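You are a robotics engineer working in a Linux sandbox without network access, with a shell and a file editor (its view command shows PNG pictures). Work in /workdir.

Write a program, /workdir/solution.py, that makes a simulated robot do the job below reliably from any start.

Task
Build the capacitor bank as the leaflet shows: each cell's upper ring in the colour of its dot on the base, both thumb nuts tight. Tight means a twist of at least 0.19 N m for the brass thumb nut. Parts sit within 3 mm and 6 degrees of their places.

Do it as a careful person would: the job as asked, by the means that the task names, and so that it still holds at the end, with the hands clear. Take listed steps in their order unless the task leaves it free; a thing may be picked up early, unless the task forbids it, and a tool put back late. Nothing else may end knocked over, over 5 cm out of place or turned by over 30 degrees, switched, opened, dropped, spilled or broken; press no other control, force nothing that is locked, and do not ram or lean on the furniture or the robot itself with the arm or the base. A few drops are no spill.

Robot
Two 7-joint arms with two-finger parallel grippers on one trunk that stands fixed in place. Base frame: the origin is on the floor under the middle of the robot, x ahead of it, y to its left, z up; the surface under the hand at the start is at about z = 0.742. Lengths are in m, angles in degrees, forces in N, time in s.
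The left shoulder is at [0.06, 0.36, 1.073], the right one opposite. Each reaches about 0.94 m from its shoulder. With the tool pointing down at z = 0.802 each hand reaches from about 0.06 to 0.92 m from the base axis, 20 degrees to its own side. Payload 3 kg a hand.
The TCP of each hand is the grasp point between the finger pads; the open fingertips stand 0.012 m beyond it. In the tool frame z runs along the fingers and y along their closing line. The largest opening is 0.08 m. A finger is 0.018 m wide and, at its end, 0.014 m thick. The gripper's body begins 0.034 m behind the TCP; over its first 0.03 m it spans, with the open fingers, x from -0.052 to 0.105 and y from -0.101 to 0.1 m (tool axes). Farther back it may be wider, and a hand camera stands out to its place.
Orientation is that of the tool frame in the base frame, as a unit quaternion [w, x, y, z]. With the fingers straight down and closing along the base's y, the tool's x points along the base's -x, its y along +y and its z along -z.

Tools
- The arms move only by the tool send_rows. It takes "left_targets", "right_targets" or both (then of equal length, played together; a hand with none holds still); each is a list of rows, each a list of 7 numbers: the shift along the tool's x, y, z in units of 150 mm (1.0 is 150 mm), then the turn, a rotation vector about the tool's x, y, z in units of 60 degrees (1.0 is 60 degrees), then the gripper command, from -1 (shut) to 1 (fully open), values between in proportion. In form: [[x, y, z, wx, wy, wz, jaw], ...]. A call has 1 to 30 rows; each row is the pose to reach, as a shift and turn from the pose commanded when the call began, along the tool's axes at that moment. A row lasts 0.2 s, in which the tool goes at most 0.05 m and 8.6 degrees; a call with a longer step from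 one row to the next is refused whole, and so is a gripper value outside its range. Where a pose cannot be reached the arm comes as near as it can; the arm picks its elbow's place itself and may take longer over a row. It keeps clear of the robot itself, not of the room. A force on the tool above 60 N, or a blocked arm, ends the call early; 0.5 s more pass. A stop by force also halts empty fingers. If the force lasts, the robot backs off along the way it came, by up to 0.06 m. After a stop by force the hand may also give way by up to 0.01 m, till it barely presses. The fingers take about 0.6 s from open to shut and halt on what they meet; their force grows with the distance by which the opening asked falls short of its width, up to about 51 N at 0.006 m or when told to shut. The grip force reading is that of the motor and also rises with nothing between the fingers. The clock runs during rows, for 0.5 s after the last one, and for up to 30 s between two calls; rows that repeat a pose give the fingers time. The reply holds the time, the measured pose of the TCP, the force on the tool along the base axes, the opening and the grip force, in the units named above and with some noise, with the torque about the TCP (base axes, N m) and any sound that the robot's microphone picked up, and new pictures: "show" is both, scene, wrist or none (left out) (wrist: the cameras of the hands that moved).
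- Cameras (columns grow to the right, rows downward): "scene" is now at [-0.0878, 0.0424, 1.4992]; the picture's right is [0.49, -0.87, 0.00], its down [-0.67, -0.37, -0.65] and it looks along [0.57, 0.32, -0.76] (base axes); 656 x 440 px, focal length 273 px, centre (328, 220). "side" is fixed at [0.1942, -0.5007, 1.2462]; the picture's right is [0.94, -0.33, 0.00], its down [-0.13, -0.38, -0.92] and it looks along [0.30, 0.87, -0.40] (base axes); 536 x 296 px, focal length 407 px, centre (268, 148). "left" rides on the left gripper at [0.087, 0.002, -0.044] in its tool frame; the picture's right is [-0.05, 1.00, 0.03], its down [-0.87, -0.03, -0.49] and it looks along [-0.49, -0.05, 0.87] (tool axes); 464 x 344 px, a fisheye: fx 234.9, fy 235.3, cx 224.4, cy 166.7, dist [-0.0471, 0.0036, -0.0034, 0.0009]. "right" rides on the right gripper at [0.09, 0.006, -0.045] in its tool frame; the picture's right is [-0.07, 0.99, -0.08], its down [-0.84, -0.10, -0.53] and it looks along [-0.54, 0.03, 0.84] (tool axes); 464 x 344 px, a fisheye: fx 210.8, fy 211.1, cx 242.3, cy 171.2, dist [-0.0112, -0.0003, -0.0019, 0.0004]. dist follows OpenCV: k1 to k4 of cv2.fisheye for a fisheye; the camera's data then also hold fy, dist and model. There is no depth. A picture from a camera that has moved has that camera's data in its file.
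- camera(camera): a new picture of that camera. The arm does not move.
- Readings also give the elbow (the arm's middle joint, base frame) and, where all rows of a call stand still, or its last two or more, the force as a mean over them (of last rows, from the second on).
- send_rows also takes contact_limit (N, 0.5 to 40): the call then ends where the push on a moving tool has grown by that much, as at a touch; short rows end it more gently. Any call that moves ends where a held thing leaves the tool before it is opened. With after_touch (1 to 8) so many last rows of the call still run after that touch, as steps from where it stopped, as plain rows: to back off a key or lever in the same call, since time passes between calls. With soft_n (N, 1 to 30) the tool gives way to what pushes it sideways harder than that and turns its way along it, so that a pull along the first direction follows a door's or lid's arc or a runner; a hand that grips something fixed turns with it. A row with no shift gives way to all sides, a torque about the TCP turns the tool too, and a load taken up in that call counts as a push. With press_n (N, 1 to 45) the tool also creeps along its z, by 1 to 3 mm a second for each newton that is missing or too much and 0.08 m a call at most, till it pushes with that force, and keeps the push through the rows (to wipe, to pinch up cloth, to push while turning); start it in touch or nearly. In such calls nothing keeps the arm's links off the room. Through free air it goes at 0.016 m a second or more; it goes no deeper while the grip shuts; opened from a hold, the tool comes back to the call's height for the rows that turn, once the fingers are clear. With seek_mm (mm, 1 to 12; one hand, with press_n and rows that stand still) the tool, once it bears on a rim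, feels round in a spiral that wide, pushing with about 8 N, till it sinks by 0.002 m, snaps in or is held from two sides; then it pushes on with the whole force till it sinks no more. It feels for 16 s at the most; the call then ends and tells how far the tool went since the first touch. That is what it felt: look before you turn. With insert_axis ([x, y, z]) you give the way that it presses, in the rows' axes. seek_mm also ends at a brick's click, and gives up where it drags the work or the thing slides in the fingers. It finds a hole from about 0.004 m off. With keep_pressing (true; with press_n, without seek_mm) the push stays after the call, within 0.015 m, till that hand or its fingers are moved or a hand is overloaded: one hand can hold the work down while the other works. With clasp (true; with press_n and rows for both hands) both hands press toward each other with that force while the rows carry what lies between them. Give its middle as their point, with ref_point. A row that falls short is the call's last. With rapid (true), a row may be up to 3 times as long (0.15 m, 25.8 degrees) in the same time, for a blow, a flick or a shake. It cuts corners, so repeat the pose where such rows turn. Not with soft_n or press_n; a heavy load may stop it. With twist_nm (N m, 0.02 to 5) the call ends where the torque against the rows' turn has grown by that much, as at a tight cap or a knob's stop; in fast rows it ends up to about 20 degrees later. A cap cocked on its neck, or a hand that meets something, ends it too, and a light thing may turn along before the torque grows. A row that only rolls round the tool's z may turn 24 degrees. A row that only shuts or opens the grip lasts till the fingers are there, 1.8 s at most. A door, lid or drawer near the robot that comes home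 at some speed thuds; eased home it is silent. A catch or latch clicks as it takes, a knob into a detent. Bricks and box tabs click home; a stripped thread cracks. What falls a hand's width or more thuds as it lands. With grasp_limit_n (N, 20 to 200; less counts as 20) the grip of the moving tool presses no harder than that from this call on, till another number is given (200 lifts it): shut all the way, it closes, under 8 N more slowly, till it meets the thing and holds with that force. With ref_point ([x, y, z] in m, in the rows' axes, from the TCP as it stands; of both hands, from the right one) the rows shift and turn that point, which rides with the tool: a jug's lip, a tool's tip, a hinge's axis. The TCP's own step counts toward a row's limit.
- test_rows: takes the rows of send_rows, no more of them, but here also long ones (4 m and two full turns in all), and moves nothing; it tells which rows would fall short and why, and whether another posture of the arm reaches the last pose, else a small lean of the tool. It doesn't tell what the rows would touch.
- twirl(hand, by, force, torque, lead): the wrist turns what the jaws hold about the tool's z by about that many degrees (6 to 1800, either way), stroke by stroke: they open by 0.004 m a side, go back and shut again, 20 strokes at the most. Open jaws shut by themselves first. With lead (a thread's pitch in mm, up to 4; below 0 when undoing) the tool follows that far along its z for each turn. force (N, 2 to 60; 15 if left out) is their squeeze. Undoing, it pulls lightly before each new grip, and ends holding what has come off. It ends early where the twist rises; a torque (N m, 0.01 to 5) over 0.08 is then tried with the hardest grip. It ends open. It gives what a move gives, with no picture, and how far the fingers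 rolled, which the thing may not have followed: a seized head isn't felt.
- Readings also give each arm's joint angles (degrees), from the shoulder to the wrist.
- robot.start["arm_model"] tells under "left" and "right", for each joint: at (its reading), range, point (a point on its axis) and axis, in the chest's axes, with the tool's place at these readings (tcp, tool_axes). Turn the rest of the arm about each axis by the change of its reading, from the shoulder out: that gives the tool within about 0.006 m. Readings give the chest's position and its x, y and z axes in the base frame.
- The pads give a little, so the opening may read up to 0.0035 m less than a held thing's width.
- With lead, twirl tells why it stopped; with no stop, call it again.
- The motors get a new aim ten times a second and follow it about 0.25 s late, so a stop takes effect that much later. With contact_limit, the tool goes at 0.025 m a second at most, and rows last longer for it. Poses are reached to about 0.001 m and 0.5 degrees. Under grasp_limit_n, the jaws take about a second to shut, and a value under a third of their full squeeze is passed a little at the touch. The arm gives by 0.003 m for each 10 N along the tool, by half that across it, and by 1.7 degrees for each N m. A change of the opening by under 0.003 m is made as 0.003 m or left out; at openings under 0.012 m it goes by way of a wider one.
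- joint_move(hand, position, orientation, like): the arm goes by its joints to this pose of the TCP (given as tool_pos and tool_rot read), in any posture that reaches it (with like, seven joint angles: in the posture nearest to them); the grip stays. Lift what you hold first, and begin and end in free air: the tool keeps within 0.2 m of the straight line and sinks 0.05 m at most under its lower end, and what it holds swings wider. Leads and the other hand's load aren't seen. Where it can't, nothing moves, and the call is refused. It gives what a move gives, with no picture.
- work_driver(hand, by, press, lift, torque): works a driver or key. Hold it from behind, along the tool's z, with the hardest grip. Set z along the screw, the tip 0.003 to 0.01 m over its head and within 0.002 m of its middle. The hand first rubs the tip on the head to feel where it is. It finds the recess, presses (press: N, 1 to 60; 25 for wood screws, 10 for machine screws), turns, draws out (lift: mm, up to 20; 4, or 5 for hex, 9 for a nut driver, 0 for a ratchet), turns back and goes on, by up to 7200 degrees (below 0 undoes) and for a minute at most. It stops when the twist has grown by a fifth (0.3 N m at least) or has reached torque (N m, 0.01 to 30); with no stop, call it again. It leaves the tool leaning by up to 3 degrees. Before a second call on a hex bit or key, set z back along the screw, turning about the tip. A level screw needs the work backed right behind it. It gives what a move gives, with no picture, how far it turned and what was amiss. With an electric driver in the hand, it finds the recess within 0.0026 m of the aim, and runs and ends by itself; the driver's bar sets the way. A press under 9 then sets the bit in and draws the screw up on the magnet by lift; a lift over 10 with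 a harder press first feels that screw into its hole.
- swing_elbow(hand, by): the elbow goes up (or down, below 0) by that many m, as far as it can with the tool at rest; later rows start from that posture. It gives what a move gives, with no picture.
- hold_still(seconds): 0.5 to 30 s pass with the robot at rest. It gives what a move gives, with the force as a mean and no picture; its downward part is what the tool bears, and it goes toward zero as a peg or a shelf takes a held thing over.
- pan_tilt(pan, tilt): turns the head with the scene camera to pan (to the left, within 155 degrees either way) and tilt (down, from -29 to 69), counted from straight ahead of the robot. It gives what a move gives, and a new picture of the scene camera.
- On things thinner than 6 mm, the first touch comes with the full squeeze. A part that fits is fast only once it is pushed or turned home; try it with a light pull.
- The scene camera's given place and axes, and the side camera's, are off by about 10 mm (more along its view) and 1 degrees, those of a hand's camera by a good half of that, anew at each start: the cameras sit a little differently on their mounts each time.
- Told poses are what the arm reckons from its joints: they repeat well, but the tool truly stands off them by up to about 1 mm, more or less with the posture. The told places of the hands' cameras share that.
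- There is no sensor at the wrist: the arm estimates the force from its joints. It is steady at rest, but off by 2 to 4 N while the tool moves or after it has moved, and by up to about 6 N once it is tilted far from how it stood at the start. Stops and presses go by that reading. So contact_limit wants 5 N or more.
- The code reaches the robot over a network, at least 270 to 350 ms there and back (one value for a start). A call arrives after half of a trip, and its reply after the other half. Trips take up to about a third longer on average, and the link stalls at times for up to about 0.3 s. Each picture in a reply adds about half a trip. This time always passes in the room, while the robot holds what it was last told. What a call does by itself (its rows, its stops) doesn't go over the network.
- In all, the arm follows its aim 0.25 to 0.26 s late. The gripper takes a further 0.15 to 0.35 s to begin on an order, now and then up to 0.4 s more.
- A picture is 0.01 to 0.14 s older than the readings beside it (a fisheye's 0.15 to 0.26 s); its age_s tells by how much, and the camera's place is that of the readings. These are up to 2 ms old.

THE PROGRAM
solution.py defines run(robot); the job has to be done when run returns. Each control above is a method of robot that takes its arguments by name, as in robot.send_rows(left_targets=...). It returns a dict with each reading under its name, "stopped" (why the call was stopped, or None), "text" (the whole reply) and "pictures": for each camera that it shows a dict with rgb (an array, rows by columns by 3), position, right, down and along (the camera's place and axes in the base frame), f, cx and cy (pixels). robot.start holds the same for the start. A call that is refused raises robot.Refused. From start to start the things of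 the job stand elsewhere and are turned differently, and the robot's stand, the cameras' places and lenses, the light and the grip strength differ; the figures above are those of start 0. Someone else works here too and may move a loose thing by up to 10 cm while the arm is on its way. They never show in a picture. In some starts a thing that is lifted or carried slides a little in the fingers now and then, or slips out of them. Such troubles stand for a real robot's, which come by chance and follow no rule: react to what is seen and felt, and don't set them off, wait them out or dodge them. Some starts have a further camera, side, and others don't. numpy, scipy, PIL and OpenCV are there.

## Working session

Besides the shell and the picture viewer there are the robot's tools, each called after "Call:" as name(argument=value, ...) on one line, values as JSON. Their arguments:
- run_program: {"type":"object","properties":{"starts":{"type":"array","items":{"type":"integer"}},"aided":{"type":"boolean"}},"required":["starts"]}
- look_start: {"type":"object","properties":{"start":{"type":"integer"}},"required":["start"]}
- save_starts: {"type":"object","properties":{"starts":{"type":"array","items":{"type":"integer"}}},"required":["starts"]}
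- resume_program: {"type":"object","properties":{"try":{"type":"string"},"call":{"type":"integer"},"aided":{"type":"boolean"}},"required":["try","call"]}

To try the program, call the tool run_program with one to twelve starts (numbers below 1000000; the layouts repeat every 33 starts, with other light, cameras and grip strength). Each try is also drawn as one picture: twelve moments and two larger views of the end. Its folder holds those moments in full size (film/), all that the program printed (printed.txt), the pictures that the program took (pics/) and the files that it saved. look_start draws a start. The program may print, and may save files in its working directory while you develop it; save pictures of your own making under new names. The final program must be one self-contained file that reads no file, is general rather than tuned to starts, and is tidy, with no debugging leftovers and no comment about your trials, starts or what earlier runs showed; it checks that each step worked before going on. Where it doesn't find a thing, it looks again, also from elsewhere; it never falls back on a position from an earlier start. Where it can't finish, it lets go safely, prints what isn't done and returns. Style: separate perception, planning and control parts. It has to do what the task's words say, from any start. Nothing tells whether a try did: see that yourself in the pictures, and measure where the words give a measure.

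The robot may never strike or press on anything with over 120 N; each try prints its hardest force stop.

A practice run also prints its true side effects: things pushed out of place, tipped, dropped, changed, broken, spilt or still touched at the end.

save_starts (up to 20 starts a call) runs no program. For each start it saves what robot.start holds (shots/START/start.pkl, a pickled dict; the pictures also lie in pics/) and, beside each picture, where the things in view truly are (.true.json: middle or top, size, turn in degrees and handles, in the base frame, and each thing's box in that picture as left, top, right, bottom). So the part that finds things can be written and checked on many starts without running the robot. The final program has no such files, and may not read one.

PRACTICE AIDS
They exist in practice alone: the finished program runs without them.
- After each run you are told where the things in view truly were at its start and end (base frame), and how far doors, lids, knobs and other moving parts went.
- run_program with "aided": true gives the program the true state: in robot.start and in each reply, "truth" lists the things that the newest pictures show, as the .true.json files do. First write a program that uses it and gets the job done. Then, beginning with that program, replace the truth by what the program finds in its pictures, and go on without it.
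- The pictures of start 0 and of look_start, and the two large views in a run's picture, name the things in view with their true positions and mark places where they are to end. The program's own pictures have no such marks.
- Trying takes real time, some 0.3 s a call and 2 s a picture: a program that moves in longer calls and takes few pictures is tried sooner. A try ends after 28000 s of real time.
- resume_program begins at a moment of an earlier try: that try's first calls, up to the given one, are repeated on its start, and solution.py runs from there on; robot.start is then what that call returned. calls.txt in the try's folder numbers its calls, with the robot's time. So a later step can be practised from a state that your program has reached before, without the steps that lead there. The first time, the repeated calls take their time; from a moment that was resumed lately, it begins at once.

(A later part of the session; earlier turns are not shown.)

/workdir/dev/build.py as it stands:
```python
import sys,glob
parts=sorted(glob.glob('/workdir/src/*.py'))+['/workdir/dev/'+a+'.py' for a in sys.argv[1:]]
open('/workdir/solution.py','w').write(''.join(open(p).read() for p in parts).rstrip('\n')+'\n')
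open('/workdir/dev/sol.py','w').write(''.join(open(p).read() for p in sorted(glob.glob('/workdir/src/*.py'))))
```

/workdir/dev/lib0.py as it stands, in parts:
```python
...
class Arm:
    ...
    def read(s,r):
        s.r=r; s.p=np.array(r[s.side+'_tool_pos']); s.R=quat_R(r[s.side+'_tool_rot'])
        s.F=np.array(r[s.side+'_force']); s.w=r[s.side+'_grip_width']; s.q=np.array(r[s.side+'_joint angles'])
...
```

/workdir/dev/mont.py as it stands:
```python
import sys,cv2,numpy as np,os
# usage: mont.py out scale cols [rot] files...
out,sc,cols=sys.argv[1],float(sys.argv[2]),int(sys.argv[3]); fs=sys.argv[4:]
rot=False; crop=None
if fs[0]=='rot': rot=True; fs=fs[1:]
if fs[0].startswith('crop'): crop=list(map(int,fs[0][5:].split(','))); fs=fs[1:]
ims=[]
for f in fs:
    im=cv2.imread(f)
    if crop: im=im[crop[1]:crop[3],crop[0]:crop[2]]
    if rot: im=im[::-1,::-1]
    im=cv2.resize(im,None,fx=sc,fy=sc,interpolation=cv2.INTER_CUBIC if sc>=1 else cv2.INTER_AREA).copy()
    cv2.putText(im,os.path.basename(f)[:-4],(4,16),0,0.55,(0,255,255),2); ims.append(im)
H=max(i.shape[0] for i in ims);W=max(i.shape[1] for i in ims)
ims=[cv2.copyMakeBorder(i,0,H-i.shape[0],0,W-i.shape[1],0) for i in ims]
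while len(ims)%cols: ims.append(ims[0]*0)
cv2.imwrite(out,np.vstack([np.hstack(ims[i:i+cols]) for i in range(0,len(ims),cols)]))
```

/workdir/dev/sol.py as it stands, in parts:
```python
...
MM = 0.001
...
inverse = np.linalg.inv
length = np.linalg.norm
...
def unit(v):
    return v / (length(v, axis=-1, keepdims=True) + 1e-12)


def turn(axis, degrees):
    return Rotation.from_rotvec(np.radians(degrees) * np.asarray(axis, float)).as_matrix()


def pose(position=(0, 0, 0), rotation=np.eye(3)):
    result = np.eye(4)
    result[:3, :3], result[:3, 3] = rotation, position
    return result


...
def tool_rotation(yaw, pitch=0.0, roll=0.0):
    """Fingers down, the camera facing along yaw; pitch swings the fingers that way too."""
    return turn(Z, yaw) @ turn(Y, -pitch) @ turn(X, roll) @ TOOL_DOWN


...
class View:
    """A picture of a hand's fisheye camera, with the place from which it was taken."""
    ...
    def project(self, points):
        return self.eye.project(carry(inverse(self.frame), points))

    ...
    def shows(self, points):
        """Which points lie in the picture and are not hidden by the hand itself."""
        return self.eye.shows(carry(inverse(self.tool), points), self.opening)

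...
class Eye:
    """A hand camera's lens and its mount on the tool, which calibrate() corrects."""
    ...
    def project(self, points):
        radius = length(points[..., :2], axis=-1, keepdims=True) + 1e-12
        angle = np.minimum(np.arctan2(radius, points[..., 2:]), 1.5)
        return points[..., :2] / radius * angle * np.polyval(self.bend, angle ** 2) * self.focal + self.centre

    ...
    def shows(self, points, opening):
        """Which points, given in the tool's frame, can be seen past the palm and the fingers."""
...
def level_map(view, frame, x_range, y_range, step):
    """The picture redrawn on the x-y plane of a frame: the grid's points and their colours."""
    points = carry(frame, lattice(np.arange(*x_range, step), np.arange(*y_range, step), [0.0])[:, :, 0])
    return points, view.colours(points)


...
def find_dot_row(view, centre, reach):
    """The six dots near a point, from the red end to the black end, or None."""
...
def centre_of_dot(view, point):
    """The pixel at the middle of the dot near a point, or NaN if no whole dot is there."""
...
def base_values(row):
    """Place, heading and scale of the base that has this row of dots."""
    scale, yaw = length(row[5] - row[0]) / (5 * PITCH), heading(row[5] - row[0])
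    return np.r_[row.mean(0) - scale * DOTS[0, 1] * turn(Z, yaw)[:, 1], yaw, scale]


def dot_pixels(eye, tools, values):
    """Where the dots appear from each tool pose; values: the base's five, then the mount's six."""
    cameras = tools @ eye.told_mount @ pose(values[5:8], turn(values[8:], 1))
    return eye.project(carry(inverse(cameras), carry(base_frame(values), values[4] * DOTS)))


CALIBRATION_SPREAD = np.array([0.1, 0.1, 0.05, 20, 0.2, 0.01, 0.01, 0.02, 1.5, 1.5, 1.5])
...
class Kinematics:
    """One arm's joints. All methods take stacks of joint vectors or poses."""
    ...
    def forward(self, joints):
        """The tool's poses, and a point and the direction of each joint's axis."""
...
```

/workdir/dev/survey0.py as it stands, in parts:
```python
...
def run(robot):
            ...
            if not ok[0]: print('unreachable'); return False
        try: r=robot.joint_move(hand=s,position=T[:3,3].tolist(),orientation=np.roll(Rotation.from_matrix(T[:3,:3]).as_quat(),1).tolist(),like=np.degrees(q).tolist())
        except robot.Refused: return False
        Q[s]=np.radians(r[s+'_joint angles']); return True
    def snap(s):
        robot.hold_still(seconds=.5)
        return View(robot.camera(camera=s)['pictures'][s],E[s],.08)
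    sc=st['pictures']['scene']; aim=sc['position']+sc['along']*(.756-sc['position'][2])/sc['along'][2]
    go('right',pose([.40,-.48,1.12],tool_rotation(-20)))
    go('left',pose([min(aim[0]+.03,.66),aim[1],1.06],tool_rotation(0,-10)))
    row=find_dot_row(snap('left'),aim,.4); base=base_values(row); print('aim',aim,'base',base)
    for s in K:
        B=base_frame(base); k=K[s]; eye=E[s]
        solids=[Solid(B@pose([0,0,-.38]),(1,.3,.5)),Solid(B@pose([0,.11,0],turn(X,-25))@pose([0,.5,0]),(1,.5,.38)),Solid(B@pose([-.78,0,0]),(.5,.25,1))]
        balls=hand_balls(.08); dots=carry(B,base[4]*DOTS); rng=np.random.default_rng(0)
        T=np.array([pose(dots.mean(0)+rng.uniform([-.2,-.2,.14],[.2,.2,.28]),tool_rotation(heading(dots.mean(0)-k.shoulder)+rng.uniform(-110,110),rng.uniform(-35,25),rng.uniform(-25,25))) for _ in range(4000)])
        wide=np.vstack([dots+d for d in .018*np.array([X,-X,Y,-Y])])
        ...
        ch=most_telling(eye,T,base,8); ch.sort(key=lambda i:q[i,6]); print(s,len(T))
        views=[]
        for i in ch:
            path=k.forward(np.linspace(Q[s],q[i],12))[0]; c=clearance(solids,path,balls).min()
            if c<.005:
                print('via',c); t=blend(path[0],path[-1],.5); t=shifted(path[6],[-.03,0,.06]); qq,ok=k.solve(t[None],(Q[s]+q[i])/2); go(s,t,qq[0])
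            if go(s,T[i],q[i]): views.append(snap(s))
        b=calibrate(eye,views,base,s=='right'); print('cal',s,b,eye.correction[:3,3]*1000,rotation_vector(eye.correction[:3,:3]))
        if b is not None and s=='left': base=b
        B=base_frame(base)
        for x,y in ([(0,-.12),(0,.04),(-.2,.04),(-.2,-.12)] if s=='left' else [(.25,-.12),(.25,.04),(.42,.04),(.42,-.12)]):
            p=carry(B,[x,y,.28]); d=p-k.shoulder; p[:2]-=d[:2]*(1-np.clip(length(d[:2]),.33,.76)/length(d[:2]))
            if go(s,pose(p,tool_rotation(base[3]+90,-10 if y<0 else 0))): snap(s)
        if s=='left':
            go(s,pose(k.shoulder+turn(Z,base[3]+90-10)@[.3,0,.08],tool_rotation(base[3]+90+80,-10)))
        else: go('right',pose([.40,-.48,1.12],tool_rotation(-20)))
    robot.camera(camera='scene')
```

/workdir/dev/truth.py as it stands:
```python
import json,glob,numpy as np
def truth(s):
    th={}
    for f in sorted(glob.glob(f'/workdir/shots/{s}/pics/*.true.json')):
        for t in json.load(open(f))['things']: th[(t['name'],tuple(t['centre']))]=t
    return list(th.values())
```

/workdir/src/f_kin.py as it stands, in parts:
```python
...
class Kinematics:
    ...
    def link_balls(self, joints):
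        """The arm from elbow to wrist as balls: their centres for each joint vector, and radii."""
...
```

```bash
cd /workdir && for s in 7 0 28 24; do echo == $s; cat runs/009_start$s/out.txt; done; ls runs/009_start7 runs/009_start7/pics; python3 dev/mont.py v/m.png 0.7 6 rot $(ls runs/009_start7/pics/*left.png runs/009_start7/pics/*right.png)
```

```text
== 7
unreachable
aim [ 0.6337 -0.1286  0.756 ] base [   0.6957   -0.13      0.756  -120.0686    0.9409]
left 392
cal left None [0. 0. 0.] [0. 0. 0.]
right 562
cal right None [0. 0. 0.] [0. 0. 0.]
cpu 2.0
== 0
aim [0.4658 0.3504 0.756 ] base [  0.5591   0.3947   0.756  -81.295    1.0068]
left 593
cal left None [0. 0. 0.] [0. 0. 0.]
right 186
   [45] joint_move REFUSED it found no way there; nothing moved
   [52] joint_move REFUSED it found no way there; nothing moved
cal right [  0.5691   0.4036   0.7573 -80.8647   1.0499] [-1.9654  7.6991 13.3866] [-0.3931 -0.3071 -0.2015]
cpu 1.9
== 28
aim [0.7245 0.0382 0.756 ] base [  0.8181   0.0555   0.756  -93.7961   1.007 ]
left 349
cal left [  0.8168   0.0635   0.7594 -94.1267   1.0294] [  3.1242  -0.1785 -14.5543] [0.104  0.4463 0.2102]
right 281
cal right [  0.816    0.0626   0.7605 -94.525    1.0297] [  0.854    0.9478 -20.1001] [-0.2154 -0.4152 -0.3531]
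cpu 2.0
== 24
aim [0.4317 0.0725 0.756 ] base [  0.4603   0.1179   0.756  -92.3215   1.058 ]
left 556
cal left [  0.4624   0.1214   0.7576 -92.9603   1.0583] [1.6377 1.9268 0.8955] [0.1886 0.019  0.6015]
right 611
   [57] joint_move REFUSED it found no way there; nothing moved
   [58] joint_move REFUSED it found no way there; nothing moved
cal right [  0.4621   0.1213   0.7576 -92.986    1.0559] [-1.7857  2.0608 -1.0815] [ 0.2093  0.7104 -0.6344]
cpu 1.8
runs/009_start7:
calls.txt
film
film.png
log.pkl
out.txt
pics
printed.txt
solution.py

runs/009_start7/pics:
000_left.json
000_left.png
000_right.json
000_right.png
000_scene.json
000_scene.png
000_side.json
000_side.png
003_left.json
003_left.png
007_left.json
007_left.png
011_left.json
011_left.png
014_left.json
014_left.png
018_left.json
018_left.png
022_left.json
022_left.png
025_left.json
025_left.png
029_left.json
029_left.png
033_left.json
033_left.png
037_left.json
037_left.png
040_left.json
040_left.png
044_left.json
044_left.png
048_left.json
048_left.png
053_right.json
053_right.png
057_right.json
057_right.png
060_right.json
060_right.png
064_right.json
064_right.png
068_right.json
068_right.png
071_right.json
071_right.png
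075_right.json
075_right.png
079_right.json
079_right.png
083_right.json
083_right.png
086_right.json
086_right.png
090_right.json
090_right.png
094_right.json
094_right.png
096_scene.json
096_scene.png
```

View /workdir/v/m.png

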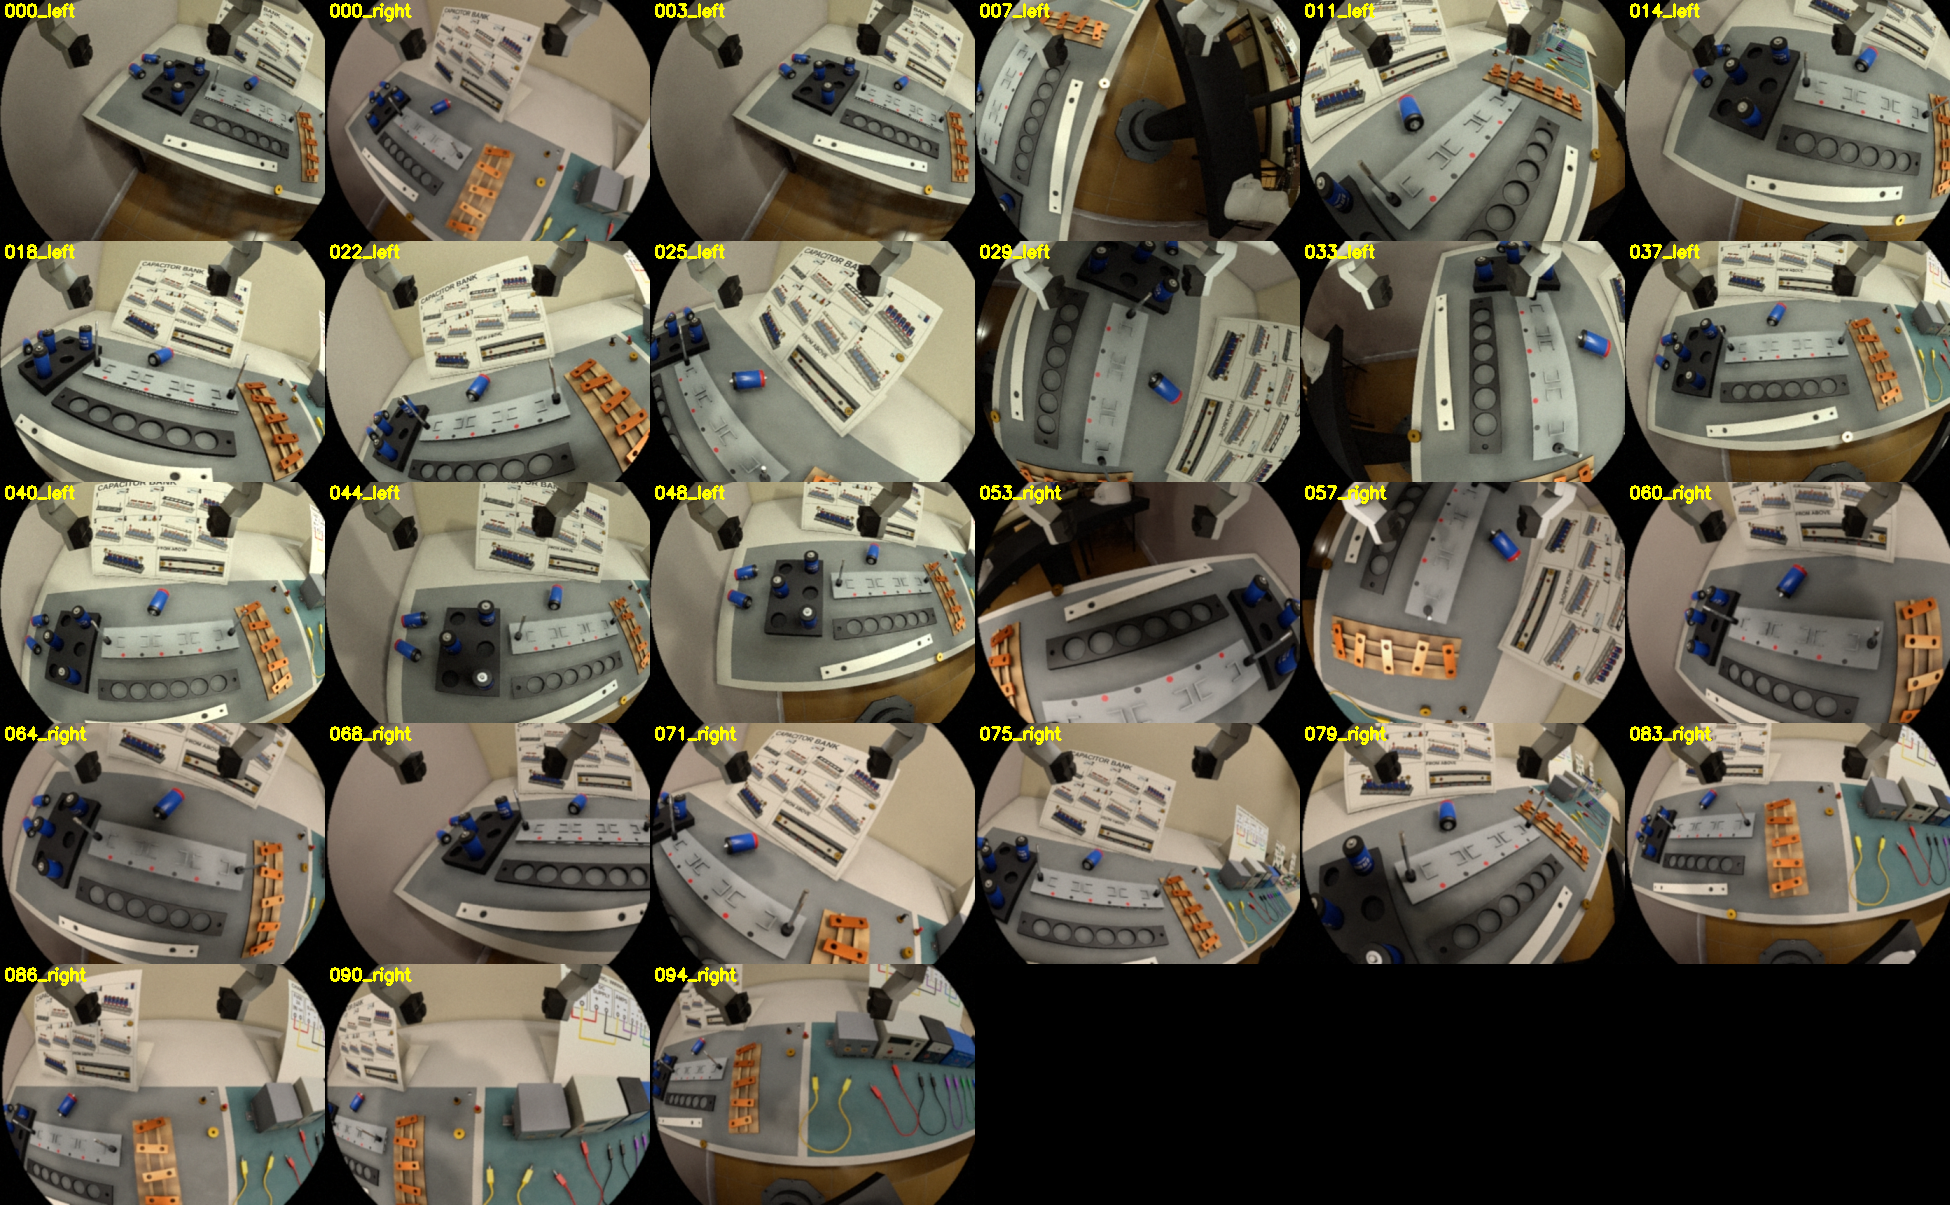

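View /workdir/start0/pics/000_scene.png

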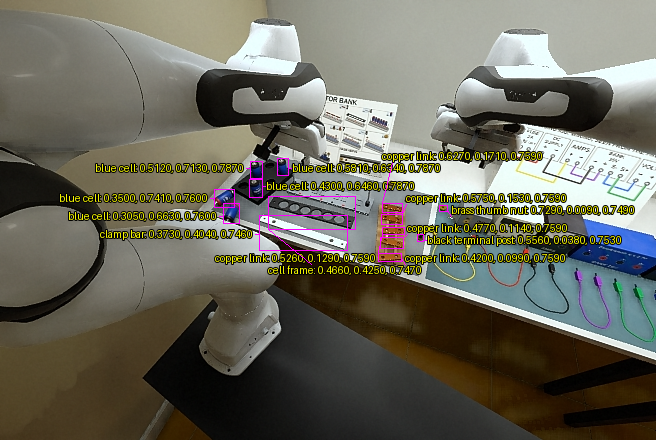

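```bash
cd /workdir && cat > dev/off.py <<'EOF'
import sys,pickle,glob,numpy as np
sys.path.insert(0,'/workdir/dev')
from sol import *
from truth import truth
np.set_printoptions(suppress=True, precision=4, linewidth=200)
def tool_of(r,side):
    return pose(r[side+'_tool_pos'],Rotation.from_quat(np.roll(r[side+'_tool_rot'],-1)).as_matrix())
def load(run):
    L=pickle.load(open(f'/workdir/runs/{run}/log.pkl','rb'))
    st=L[0][2]
    E={s:Eye(st['pictures'][s],tool_of(st,s)) for s in('left','right')}
    V={}; W={'left':.08,'right':.08}
    for i,(n,kw,r) in enumerate(L):
        for s in W:
            if s+'_grip_width' in r: W[s]=r[s+'_grip_width']
        if n=='camera' and kw['camera'] in E:
            s=kw['camera']; V[i]=View(r['pictures'][s],E[s],W[s]); V[i].side=s; V[i].i=i
    return L,E,V
EOF
cat > /tmp/t.py <<'EOF'
import sys; sys.path.insert(0,'/workdir/dev')
from off import *
for run,side in(('009_start7','left'),('009_start7','right'),('009_start0','left')):
    L,E,V=load(run); vs=list(V.values())
    sc=L[0][2]['pictures']['scene']; aim=sc['position']+sc['along']*(.756-sc['position'][2])/sc['along'][2]
    base=base_values(find_dot_row(vs[0],aim,.4))
    views=[v for v in vs[1:] if v.side==side][:8]; eye=E[side]
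    rows=[(v,find_dot_row(v,base[:3],.2)) for v in views]
    print(run,side)
    for v,r in rows: print(v.i,None if r is None else base_values(r))
    rows=[(v,r) for v,r in rows if r is not None]
    seen=np.array([[centre_of_dot(v,p) for p in r] for v,r in rows])
    tools=np.array([v.tool for v,_ in rows]); guess=np.r_[base,np.zeros(6)]; spread=CALIBRATION_SPREAD
    def misfit(values):
        return np.r_[np.nan_to_num(dot_pixels(eye, tools, values) - seen).ravel(), 0.15 * (values - guess) / spread]
    values = least_squares(misfit, guess, x_scale=spread).x
    values = least_squares(misfit, values, x_scale=spread, loss="cauchy", f_scale=0.3).x
    print(values); print(length(dot_pixels(eye, tools, values) - seen, axis=-1).round(2))
EOF
python3 /tmp/t.py
```

```text
009_start7 left
6 [   0.6955   -0.1338    0.756  -120.2145    0.9368]
9 [   0.6952   -0.1376    0.756  -120.3189    0.9433]
12 [   0.6942   -0.1296    0.756  -120.3189    0.9433]
15 [   0.6951   -0.1301    0.756  -119.7805    0.9492]
18 [   0.6986   -0.1308    0.756  -119.8865    0.9557]
21 [   0.688    -0.1292    0.756  -120.1087    0.9303]
24 [   0.6834   -0.1321    0.756  -120.3617    0.9327]
27 [   0.6856   -0.1273    0.756  -120.4219    0.9498]
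[   0.6885   -0.1346    0.7594 -120.6221    0.9375   -0.0066   -0.0005   -0.0019    0.1064   -0.1255    0.5755]
[[ nan  nan  nan  nan  nan  nan]
 [0.3   nan 0.03 0.4   nan  nan]
 [ nan  nan  nan  nan  nan  nan]
 [ nan 0.29  nan 0.15  nan  nan]
 [ nan  nan  nan 0.21  nan 0.19]
 [ nan 0.12 0.12 0.12 0.06 0.04]
 [0.06  nan  nan  nan  nan  nan]
 [ nan 0.13  nan 0.17  nan  nan]]
009_start7 right
43 [   0.69     -0.1407    0.756  -120.2564    0.9923]
46 [   0.6834   -0.1284    0.756  -120.2964    0.9817]
49 [   0.6905   -0.1274    0.756  -120.6773    0.98  ]
52 [   0.6902   -0.1304    0.756  -120.2964    0.9817]
55 [   0.6965   -0.1405    0.756  -120.0184    0.9899]
58 [   0.6863   -0.1251    0.756  -120.1735    0.9474]
61 [   0.6912   -0.1296    0.756  -119.9911    0.9622]
64 [   0.693    -0.1367    0.756  -120.2564    0.9923]
[   0.6887   -0.1346    0.76   -120.6859    0.935    -0.0062    0.0005    0.0084    0.1718    0.1871    0.483 ]
[[0.11 0.02 0.1  0.04 0.08 0.15]
 [0.22 0.18  nan 0.07 0.13  nan]
 [0.14 0.08 0.22 0.15 0.09 0.16]
 [ nan 0.23  nan  nan  nan  nan]
 [ nan  nan  nan 0.15  nan 0.18]
 [ nan  nan  nan  nan 0.09 0.21]
 [ nan  nan  nan  nan  nan  nan]
 [0.16 0.06  nan  nan  nan  nan]]
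009_start0 left
7 [  0.565    0.4073   0.756  -81.3594   0.9826]
10 [  0.5782   0.4077   0.756  -80.8033   1.013 ]
13 [  0.5517   0.4039   0.756  -81.5631   1.0061]
16 [  0.563    0.3925   0.756  -81.9482   0.9859]
19 [  0.5591   0.4003   0.756  -81.6027   1.0108]
22 [  0.5698   0.3861   0.756  -81.7142   0.9913]
25 [  0.5588   0.4027   0.756  -80.8112   0.9841]
28 [  0.5611   0.3979   0.756  -80.7164   1.0036]
[  0.5698   0.4025   0.7572 -80.8947   1.0517   0.0012   0.006   -0.0139  -0.5939   0.4584  -0.3637]
[[0.49 0.48 0.22 0.5  0.41 0.44]
 [0.59 0.48 0.33 0.19 0.16 0.17]
 [0.4  0.36 0.36 0.2  0.12 0.16]
 [0.7  0.73 0.7  0.65 0.48 0.55]
 [0.82 0.81 1.01 1.   1.04 1.04]
 [0.37 0.35 0.36 0.33 0.21 0.35]
 [0.47 0.37 0.38 0.46 0.14 0.19]
 [0.2  0.32 0.2  0.19 0.19 0.15]]
```

```bash
cd /workdir && cat > /tmp/t.py <<'EOF'
import sys; sys.path.insert(0,'/workdir/dev')
from off import *
import sol
def cod(view, point):
    for reach in (7.5 * MM, 6.2 * MM, 6.0 * MM):
        step = reach / 20
        points, colours = level_map(view, pose(point), (-reach, reach), (-reach, reach), step)
        green, radius = colours[..., 1], length(points - point, axis=-1)
        ground = np.percentile(green[(radius < reach) & (radius > 0.85 * reach)], 65)
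        depth = ground - np.percentile(green[radius < reach], 15)
        if depth < 0.12 * ground or depth < 5:
            return np.full(4, np.nan)
        weight = np.clip(((ground - green) / depth - 0.35) / 0.3, 0, 1) * (radius < reach)
        point = np.average(points.reshape(-1, 3), 0, weight.ravel())
    spread = 2 * np.sqrt(np.linalg.eigvalsh(np.cov(points.reshape(-1, 3)[:, :2].T, aweights=weight.ravel())))
    return np.r_[view.project(point),spread] if spread[1]<1.2*spread[0] and view.shows(point) else np.full(4,np.nan)
for run in('009_start7','009_start0','009_start24','009_start28'):
  for side in('left','right'):
    L,E,V=load(run); vs=list(V.values()); st=L[0][2]
    K=Kinematics(st['arm_model'][side],np.array(st['chest position']))
    sc=st['pictures']['scene']; aim=sc['position']+sc['along']*(.756-sc['position'][2])/sc['along'][2]
    base=base_values(find_dot_row(vs[0],aim,.4))
    views=[v for v in vs[1:] if v.side==side]; eye=E[side]
    rows=[(v,find_dot_row(v,base[:3],.2)) for v in views]
    rows=[(v,r) for v,r in rows if r is not None]
    seen=np.array([[cod(v,p) for p in r] for v,r in rows]); sp=seen[...,2:]/np.array([base_values(r)[4] for v,r in rows])[:,None,None]; seen=seen[...,:2]
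    Q=np.radians([L[v.i-1][2][side+'_joint angles'] for v,_ in rows]); F0=K.forward(Q)[0]
    tools=np.array([v.tool for v,_ in rows]); out=[]
    for js in (1e-6,.1):
        guess=np.r_[base,np.zeros(13)]; spread=np.r_[CALIBRATION_SPREAD,[js]*7]
        def res(values): return dot_pixels(eye, K.forward(Q+np.radians(values[11:]))[0]@inverse(F0)@tools, values[:11]) - seen
        def misfit(values): return np.r_[np.nan_to_num(res(values)).ravel(), 0.15 * (values - guess) / spread]
        values = least_squares(misfit, guess, x_scale=spread).x
        values = least_squares(misfit, values, x_scale=spread, loss="cauchy", f_scale=0.3).x
        print(run,side,values[:5],(values[5:8]*1e3).round(1),values[8:].round(2),'res',np.nanmedian(length(res(values),axis=-1),axis=1).round(2))
    print('   dot r',np.nanpercentile(sp[:,::2],[5,50,95])*1e3,np.nanpercentile(sp[:,1::2],[5,50,95])*1e3,np.isnan(sp).mean())
EOF
python3 /tmp/t.py 2>/dev/null
```

```text
009_start7 left [   0.6885   -0.1346    0.7594 -120.6424    0.9375] [-6.6 -0.5 -1.9] [ 0.09 -0.12  0.58 -0.    0.    0.    0.    0.   -0.   -0.  ] res [ nan 0.26  nan 0.21 0.22 0.11 0.1  0.14 0.11  nan  nan  nan]
009_start7 left [   0.6877   -0.1351    0.7585 -120.6781    0.9374] [-6.7 -0.6 -1.8] [ 0.1  -0.1   0.57 -0.    0.03  0.05  0.05  0.04 -0.04 -0.  ] res [ nan 0.23  nan 0.07 0.07 0.11 0.1  0.11 0.12  nan  nan  nan]
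   dot r [3.9825 4.1851 4.4976] [3.963  4.1778 4.6528] 0.7638888888888888
009_start7 right [   0.6886   -0.1346    0.7601 -120.692     0.9351] [-6.1  0.4  8.4] [0.15 0.15 0.49 0.   0.   0.   0.   0.   0.   0.  ] res [0.06 0.17 0.15 0.3  0.13 0.26  nan 0.1  2.75 0.25]
009_start7 right [   0.6879   -0.1335    0.7601 -120.6034    0.9351] [-6.1  0.9  8. ] [ 0.2   0.15  0.48  0.    0.05  0.11 -0.01  0.01  0.03  0.  ] res [0.08 0.09 0.1  0.21 0.09 0.23  nan 0.11 2.8  0.28]
   dot r [3.7848 4.0326 4.7492] [3.8136 4.027  4.4089] 0.5166666666666667
009_start0 left [  0.5698   0.4023   0.7573 -80.9273   1.0517] [  1.2   6.1 -14. ] [-0.59  0.48 -0.32  0.    0.    0.   -0.   -0.    0.    0.  ] res [0.6  0.23 0.16 0.99 0.74 0.62 0.42 0.17 0.39 0.21 0.25 0.35]
009_start0 left [  0.5695   0.4037   0.7566 -80.8668   1.0508] [  2.1   6.2 -14.4] [-0.67  0.32 -0.5   0.    0.34 -0.09 -0.16 -0.19  0.04  0.01] res [0.11 0.08 0.15 0.07 0.09 0.1  0.13 0.15 0.24 0.08 0.09 0.37]
   dot r [3.9011 4.1277 4.5367] [3.8713 4.1944 4.4258] 0.05555555555555555
009_start0 right [  0.5691   0.4036   0.7573 -80.8837   1.0501] [-1.8  7.5 13.5] [-0.43 -0.34 -0.21  0.   -0.   -0.   -0.   -0.   -0.    0.  ] res [0.1  0.07 0.11 0.1  0.09 0.26 0.13 0.06]
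009_start0 right [  0.5698   0.4038   0.757  -80.895    1.0509] [-1.8  7.4 13.7] [-0.41 -0.33 -0.21  0.    0.01 -0.03 -0.01 -0.01 -0.07  0.  ] res [0.08 0.08 0.12 0.13 0.07 0.13 0.1  0.08]
   dot r [3.5274 3.8129 4.0797] [3.5274 3.8534 4.206 ] 0.08333333333333333
009_start24 left [  0.4623   0.1214   0.7574 -92.9118   1.0586] [1.6 1.6 0.9] [ 0.12  0.04  0.56  0.    0.    0.   -0.    0.    0.   -0.  ] res [0.09 0.14 0.19 0.12 0.22 0.26 0.06 0.16 0.12 0.07 0.21 0.28]
009_start24 left [  0.462    0.1208   0.7574 -92.9996   1.0588] [1.9 1.7 0.8] [ 0.13 -0.02  0.56  0.    0.06  0.08 -0.05  0.02  0.02  0.  ] res [0.13 0.14 0.11 0.15 0.09 0.2  0.11 0.08 0.07 0.09 0.18 0.23]
   dot r [3.673  3.997  4.2033] [3.7827 4.0677 4.2768] 0.0
009_start24 right [  0.4621   0.1213   0.7574 -93.0021   1.0567] [-2.2  1.5 -1.1] [ 0.11  0.79 -0.59 -0.    0.   -0.   -0.    0.   -0.   -0.  ] res [0.36 0.23 0.27 0.21 0.12 0.15 0.16 0.12 0.19]
009_start24 right [  0.4627   0.1208   0.7567 -93.0693   1.0559] [-1.9  1.6 -1.3] [ 0.09  0.72 -0.6   0.    0.14 -0.07 -0.05  0.01 -0.03 -0.  ] res [0.33 0.17 0.29 0.07 0.1  0.11 0.11 0.07 0.16]
   dot r [3.6444 3.9689 4.1171] [3.6523 4.0178 4.2863] 0.05555555555555555
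009_start28 left [  0.8167   0.0634   0.7595 -94.1387   1.0296] [  2.6  -0.3 -14.7] [ 0.06  0.54  0.24  0.    0.    0.    0.   -0.    0.    0.  ] res [0.27 0.4  0.17 0.1  0.23 0.2  0.11 0.19 0.31 0.21 0.09 0.11]
009_start28 left [  0.8159   0.0629   0.7592 -94.2053   1.0285] [  2.7   0.  -14.7] [ 0.07  0.51  0.23  0.    0.04  0.07  0.02 -0.05  0.03  0.  ] res [0.19 0.24 0.16 0.16 0.11 0.18 0.18 0.14 0.27 0.14 0.12 0.11]
   dot r [3.805  4.0635 4.3141] [3.7872 4.1144 4.3293] 0.1111111111111111
009_start28 right [  0.8161   0.0627   0.7605 -94.4293   1.03  ] [  0.7   1.2 -20.1] [-0.17 -0.37 -0.38 -0.    0.   -0.    0.   -0.    0.    0.  ] res [0.32 0.33 0.15 0.18 0.73 0.18 0.2  0.38 0.12 0.09 0.18 0.15]
009_start28 right [  0.8162   0.0607   0.7598 -94.4416   1.0275] [ -0.2   1.3 -19.8] [-0.11 -0.24 -0.27 -0.   -0.03 -0.09  0.14 -0.1  -0.06  0.01] res [0.15 0.12 0.13 0.08 0.06 0.1  0.24 0.13 0.18 0.08 0.12 0.01]
   dot r [3.7888 4.0781 4.3876] [3.801  4.1574 4.4007] 0.125
```

```bash
cd /workdir && cat > /tmp/t.py <<'EOF'
import sys; sys.path.insert(0,'/workdir/dev')
from off import *
for run in('009_start7','009_start0','009_start24','009_start28'):
    L,E,V=load(run); st=L[0][2]; last=st
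    K={side:Kinematics(st['arm_model'][side],np.array(st['chest position'])) for side in E}
    for i,(n,kw,r) in enumerate(L):
        if n=='joint_move':
            s=kw['hand']; o='left' if s=='right' else 'right'
            q0=np.radians(last[s+'_joint angles']); q1=np.radians(kw['like']); Q=np.linspace(q0,q1,20)
            P=K[s].forward(Q)[0][:,:3,3]; d=unit(P[-1]-P[0]); dev=length(np.cross(P-P[0],d),axis=1).max(); sink=min(P[0,2],P[-1,2])-P[:,2].min()
            c,ra=K[s].link_balls(Q); qo=np.radians(last[o+'_joint angles'])[None]; c2,r2=K[o].link_balls(qo)
            gap=(length(c[:,:,None]-c2[0],axis=-1)-ra[:,None]-r2).min()
            dq=np.abs(np.array(r[s+'_joint angles'])-kw['like']).max() if 'refused' not in r else -1
            if 'refused' in r or dq>3 or sink>.03 or dev>.12: print(run,i,s,'REF' if 'refused' in r else '',np.degrees(q0).round(),np.degrees(q1).round(),'dev %.3f sink %.3f gap %.3f dq %.1f'%(dev,sink,gap,dq))
        if 'clock' in r and 'left_tool_pos' in r: last=r
print(st['arm_model']['left']['range'],st['arm_model']['right']['range'])
print(np.array(st['arm_model']['left']['point']))
EOF
python3 /tmp/t.py 2>&1
```

```text
009_start7 68 right  [  7. -16.   1. 141.   7.  64.  34.] [ -1.   2.   0. 122.  -0.  56.  29.] dev 0.006 sink 0.000 gap 0.345 dq 3.0
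009_start0 23 left  [-11.  11.  12. 126.  32.  51.  17.] [  9.  -2. -10. 143. -32.  48.  45.] dev 0.011 sink 0.009 gap 0.473 dq 16.3
009_start0 42 right  [-19. -36.  -0. 145.  -0.  70.   1.] [ 61.  48.  -7.  66. -12.  76. -97.] dev 0.182 sink 0.000 gap 0.146 dq 2.1
009_start0 45 right REF [ 60.  48.  -5.  66. -14.  76. -96.] [ 74.  60.  -6.  43.  -8.  53. -95.] dev 0.021 sink 0.000 gap 0.028 dq -1.0
009_start0 52 right REF [ 62.  46.  -1.  78.  -6.  34. -72.] [ 80.  64. -11.  41. -18.  90. -53.] dev 0.021 sink 0.016 gap 0.115 dq -1.0
009_start24 2 left  [ -7.  -4.   2. 130.   0.  54.  -6.] [ 32.  -4.   2. 123.   6.  69.  31.] dev 0.033 sink 0.000 gap 0.328 dq 3.7
009_start24 45 right  [  33.   21.   13.  113.   24.   34. -104.] [ 36.   8.  11. 122.  28.  63. -79.] dev 0.004 sink 0.000 gap 0.176 dq 3.0
009_start24 48 right  [ 33.   9.  14. 122.  27.  63. -79.] [ 85.  25. -30. 115. -43.  21. -63.] dev 0.063 sink 0.013 gap 0.152 dq 3.3
009_start24 57 right REF [ 55.   2.   7. 144.  11.  13.  -0.] [ 54.  47.   1.  65.   3. 101.   2.] dev 0.036 sink 0.005 gap 0.109 dq -1.0
009_start24 58 right REF [ 55.   2.   7. 144.  11.  13.  -0.] [53. 53.  3. 58.  5. 80. 17.] dev 0.030 sink 0.000 gap 0.113 dq -1.0
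009_start24 59 right  [ 55.   2.   7. 144.  11.  13.  -0.] [ 51.   1. -11. 145. -30.  12.  60.] dev 0.010 sink 0.000 gap 0.202 dq 4.6
009_start28 5 left  [25. 31.  2. 75.  4. 83. 27.] [   8.   53.    7.   61.   10.   46. -113.] dev 0.023 sink 0.000 gap 0.353 dq 3.1
009_start28 8 left  [   6.   54.   10.   61.    7.   46. -112.] [ 24.  32.  -5.  89. -11.  81. -98.] dev 0.033 sink 0.017 gap 0.438 dq 3.2
009_start28 11 left  [ 22.  32.  -2.  89. -12.  80. -96.] [ 42.  62.  -9.  43. -15.  93. -69.] dev 0.025 sink 0.000 gap 0.290 dq 3.2
009_start28 54 right  [ 24.  51.  -1.  63.  -3.  48. -26.] [ 54.  60. -12.  43. -17.  68.  31.] dev 0.016 sink 0.001 gap 0.165 dq 3.1
[[-164.0, 164.0], [-99.0, 99.0], [-164.0, 164.0], [6.0, 174.0], [-164.0, 164.0], [-33.0, 179.0], [-209.0, 119.0]] [[-164.0, 164.0], [-99.0, 99.0], [-164.0, 164.0], [6.0, 174.0], [-164.0, 164.0], [-33.0, 179.0], [-209.0, 119.0]]
[[ 0.06    0.36    0.    ]
 [ 0.06    0.36    0.    ]
 [-0.0234  0.3745  0.3045]
 [ 0.0517  0.3482  0.3263]
 [ 0.3938  0.2403  0.1663]
 [ 0.3938  0.2403  0.1663]
 [ 0.4781  0.2147  0.0594]]
```

View /workdir/runs/009_start24/film.png

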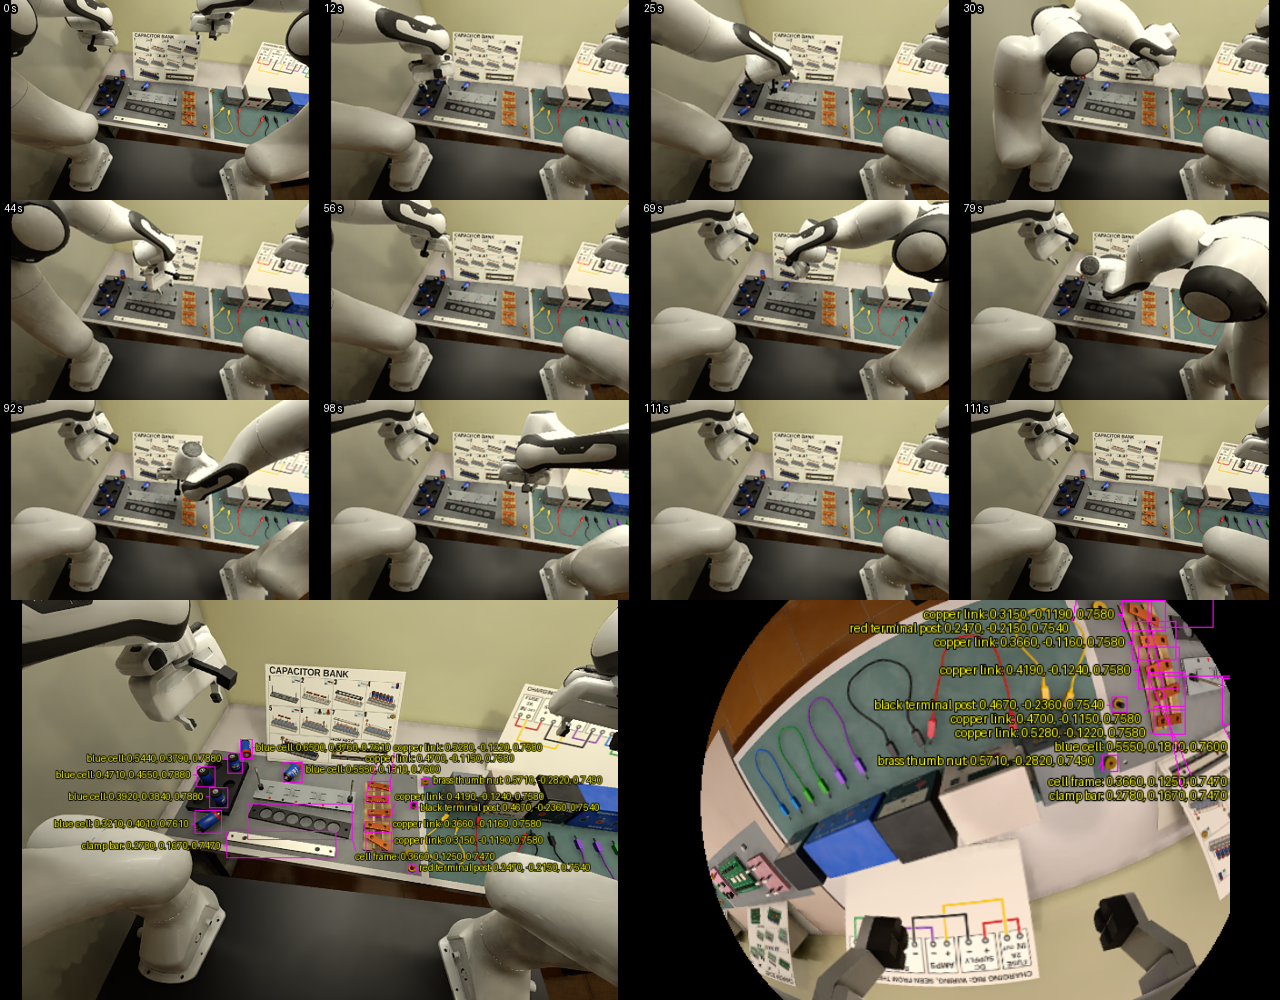

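```bash
cd /workdir && python3 - <<'EOF'
p='dev/survey0.py'; s=open(p).read()
s=s.replace("pose([.40,-.48,1.12],tool_rotation(-20))","pose([.40,-.48,1.3],tool_rotation(-20))")
s=s.replace("turn(Z,base[3]+90-10)@[.3,0,.08]","turn(Z,base[3]+90-5)@[.3,0,.3]")
s=s.replace("if b is not None and s=='left': base=b","")
open(p,'w').write(s)
EOF
python3 dev/build.py survey0 rec
```

```text
(no output)
```

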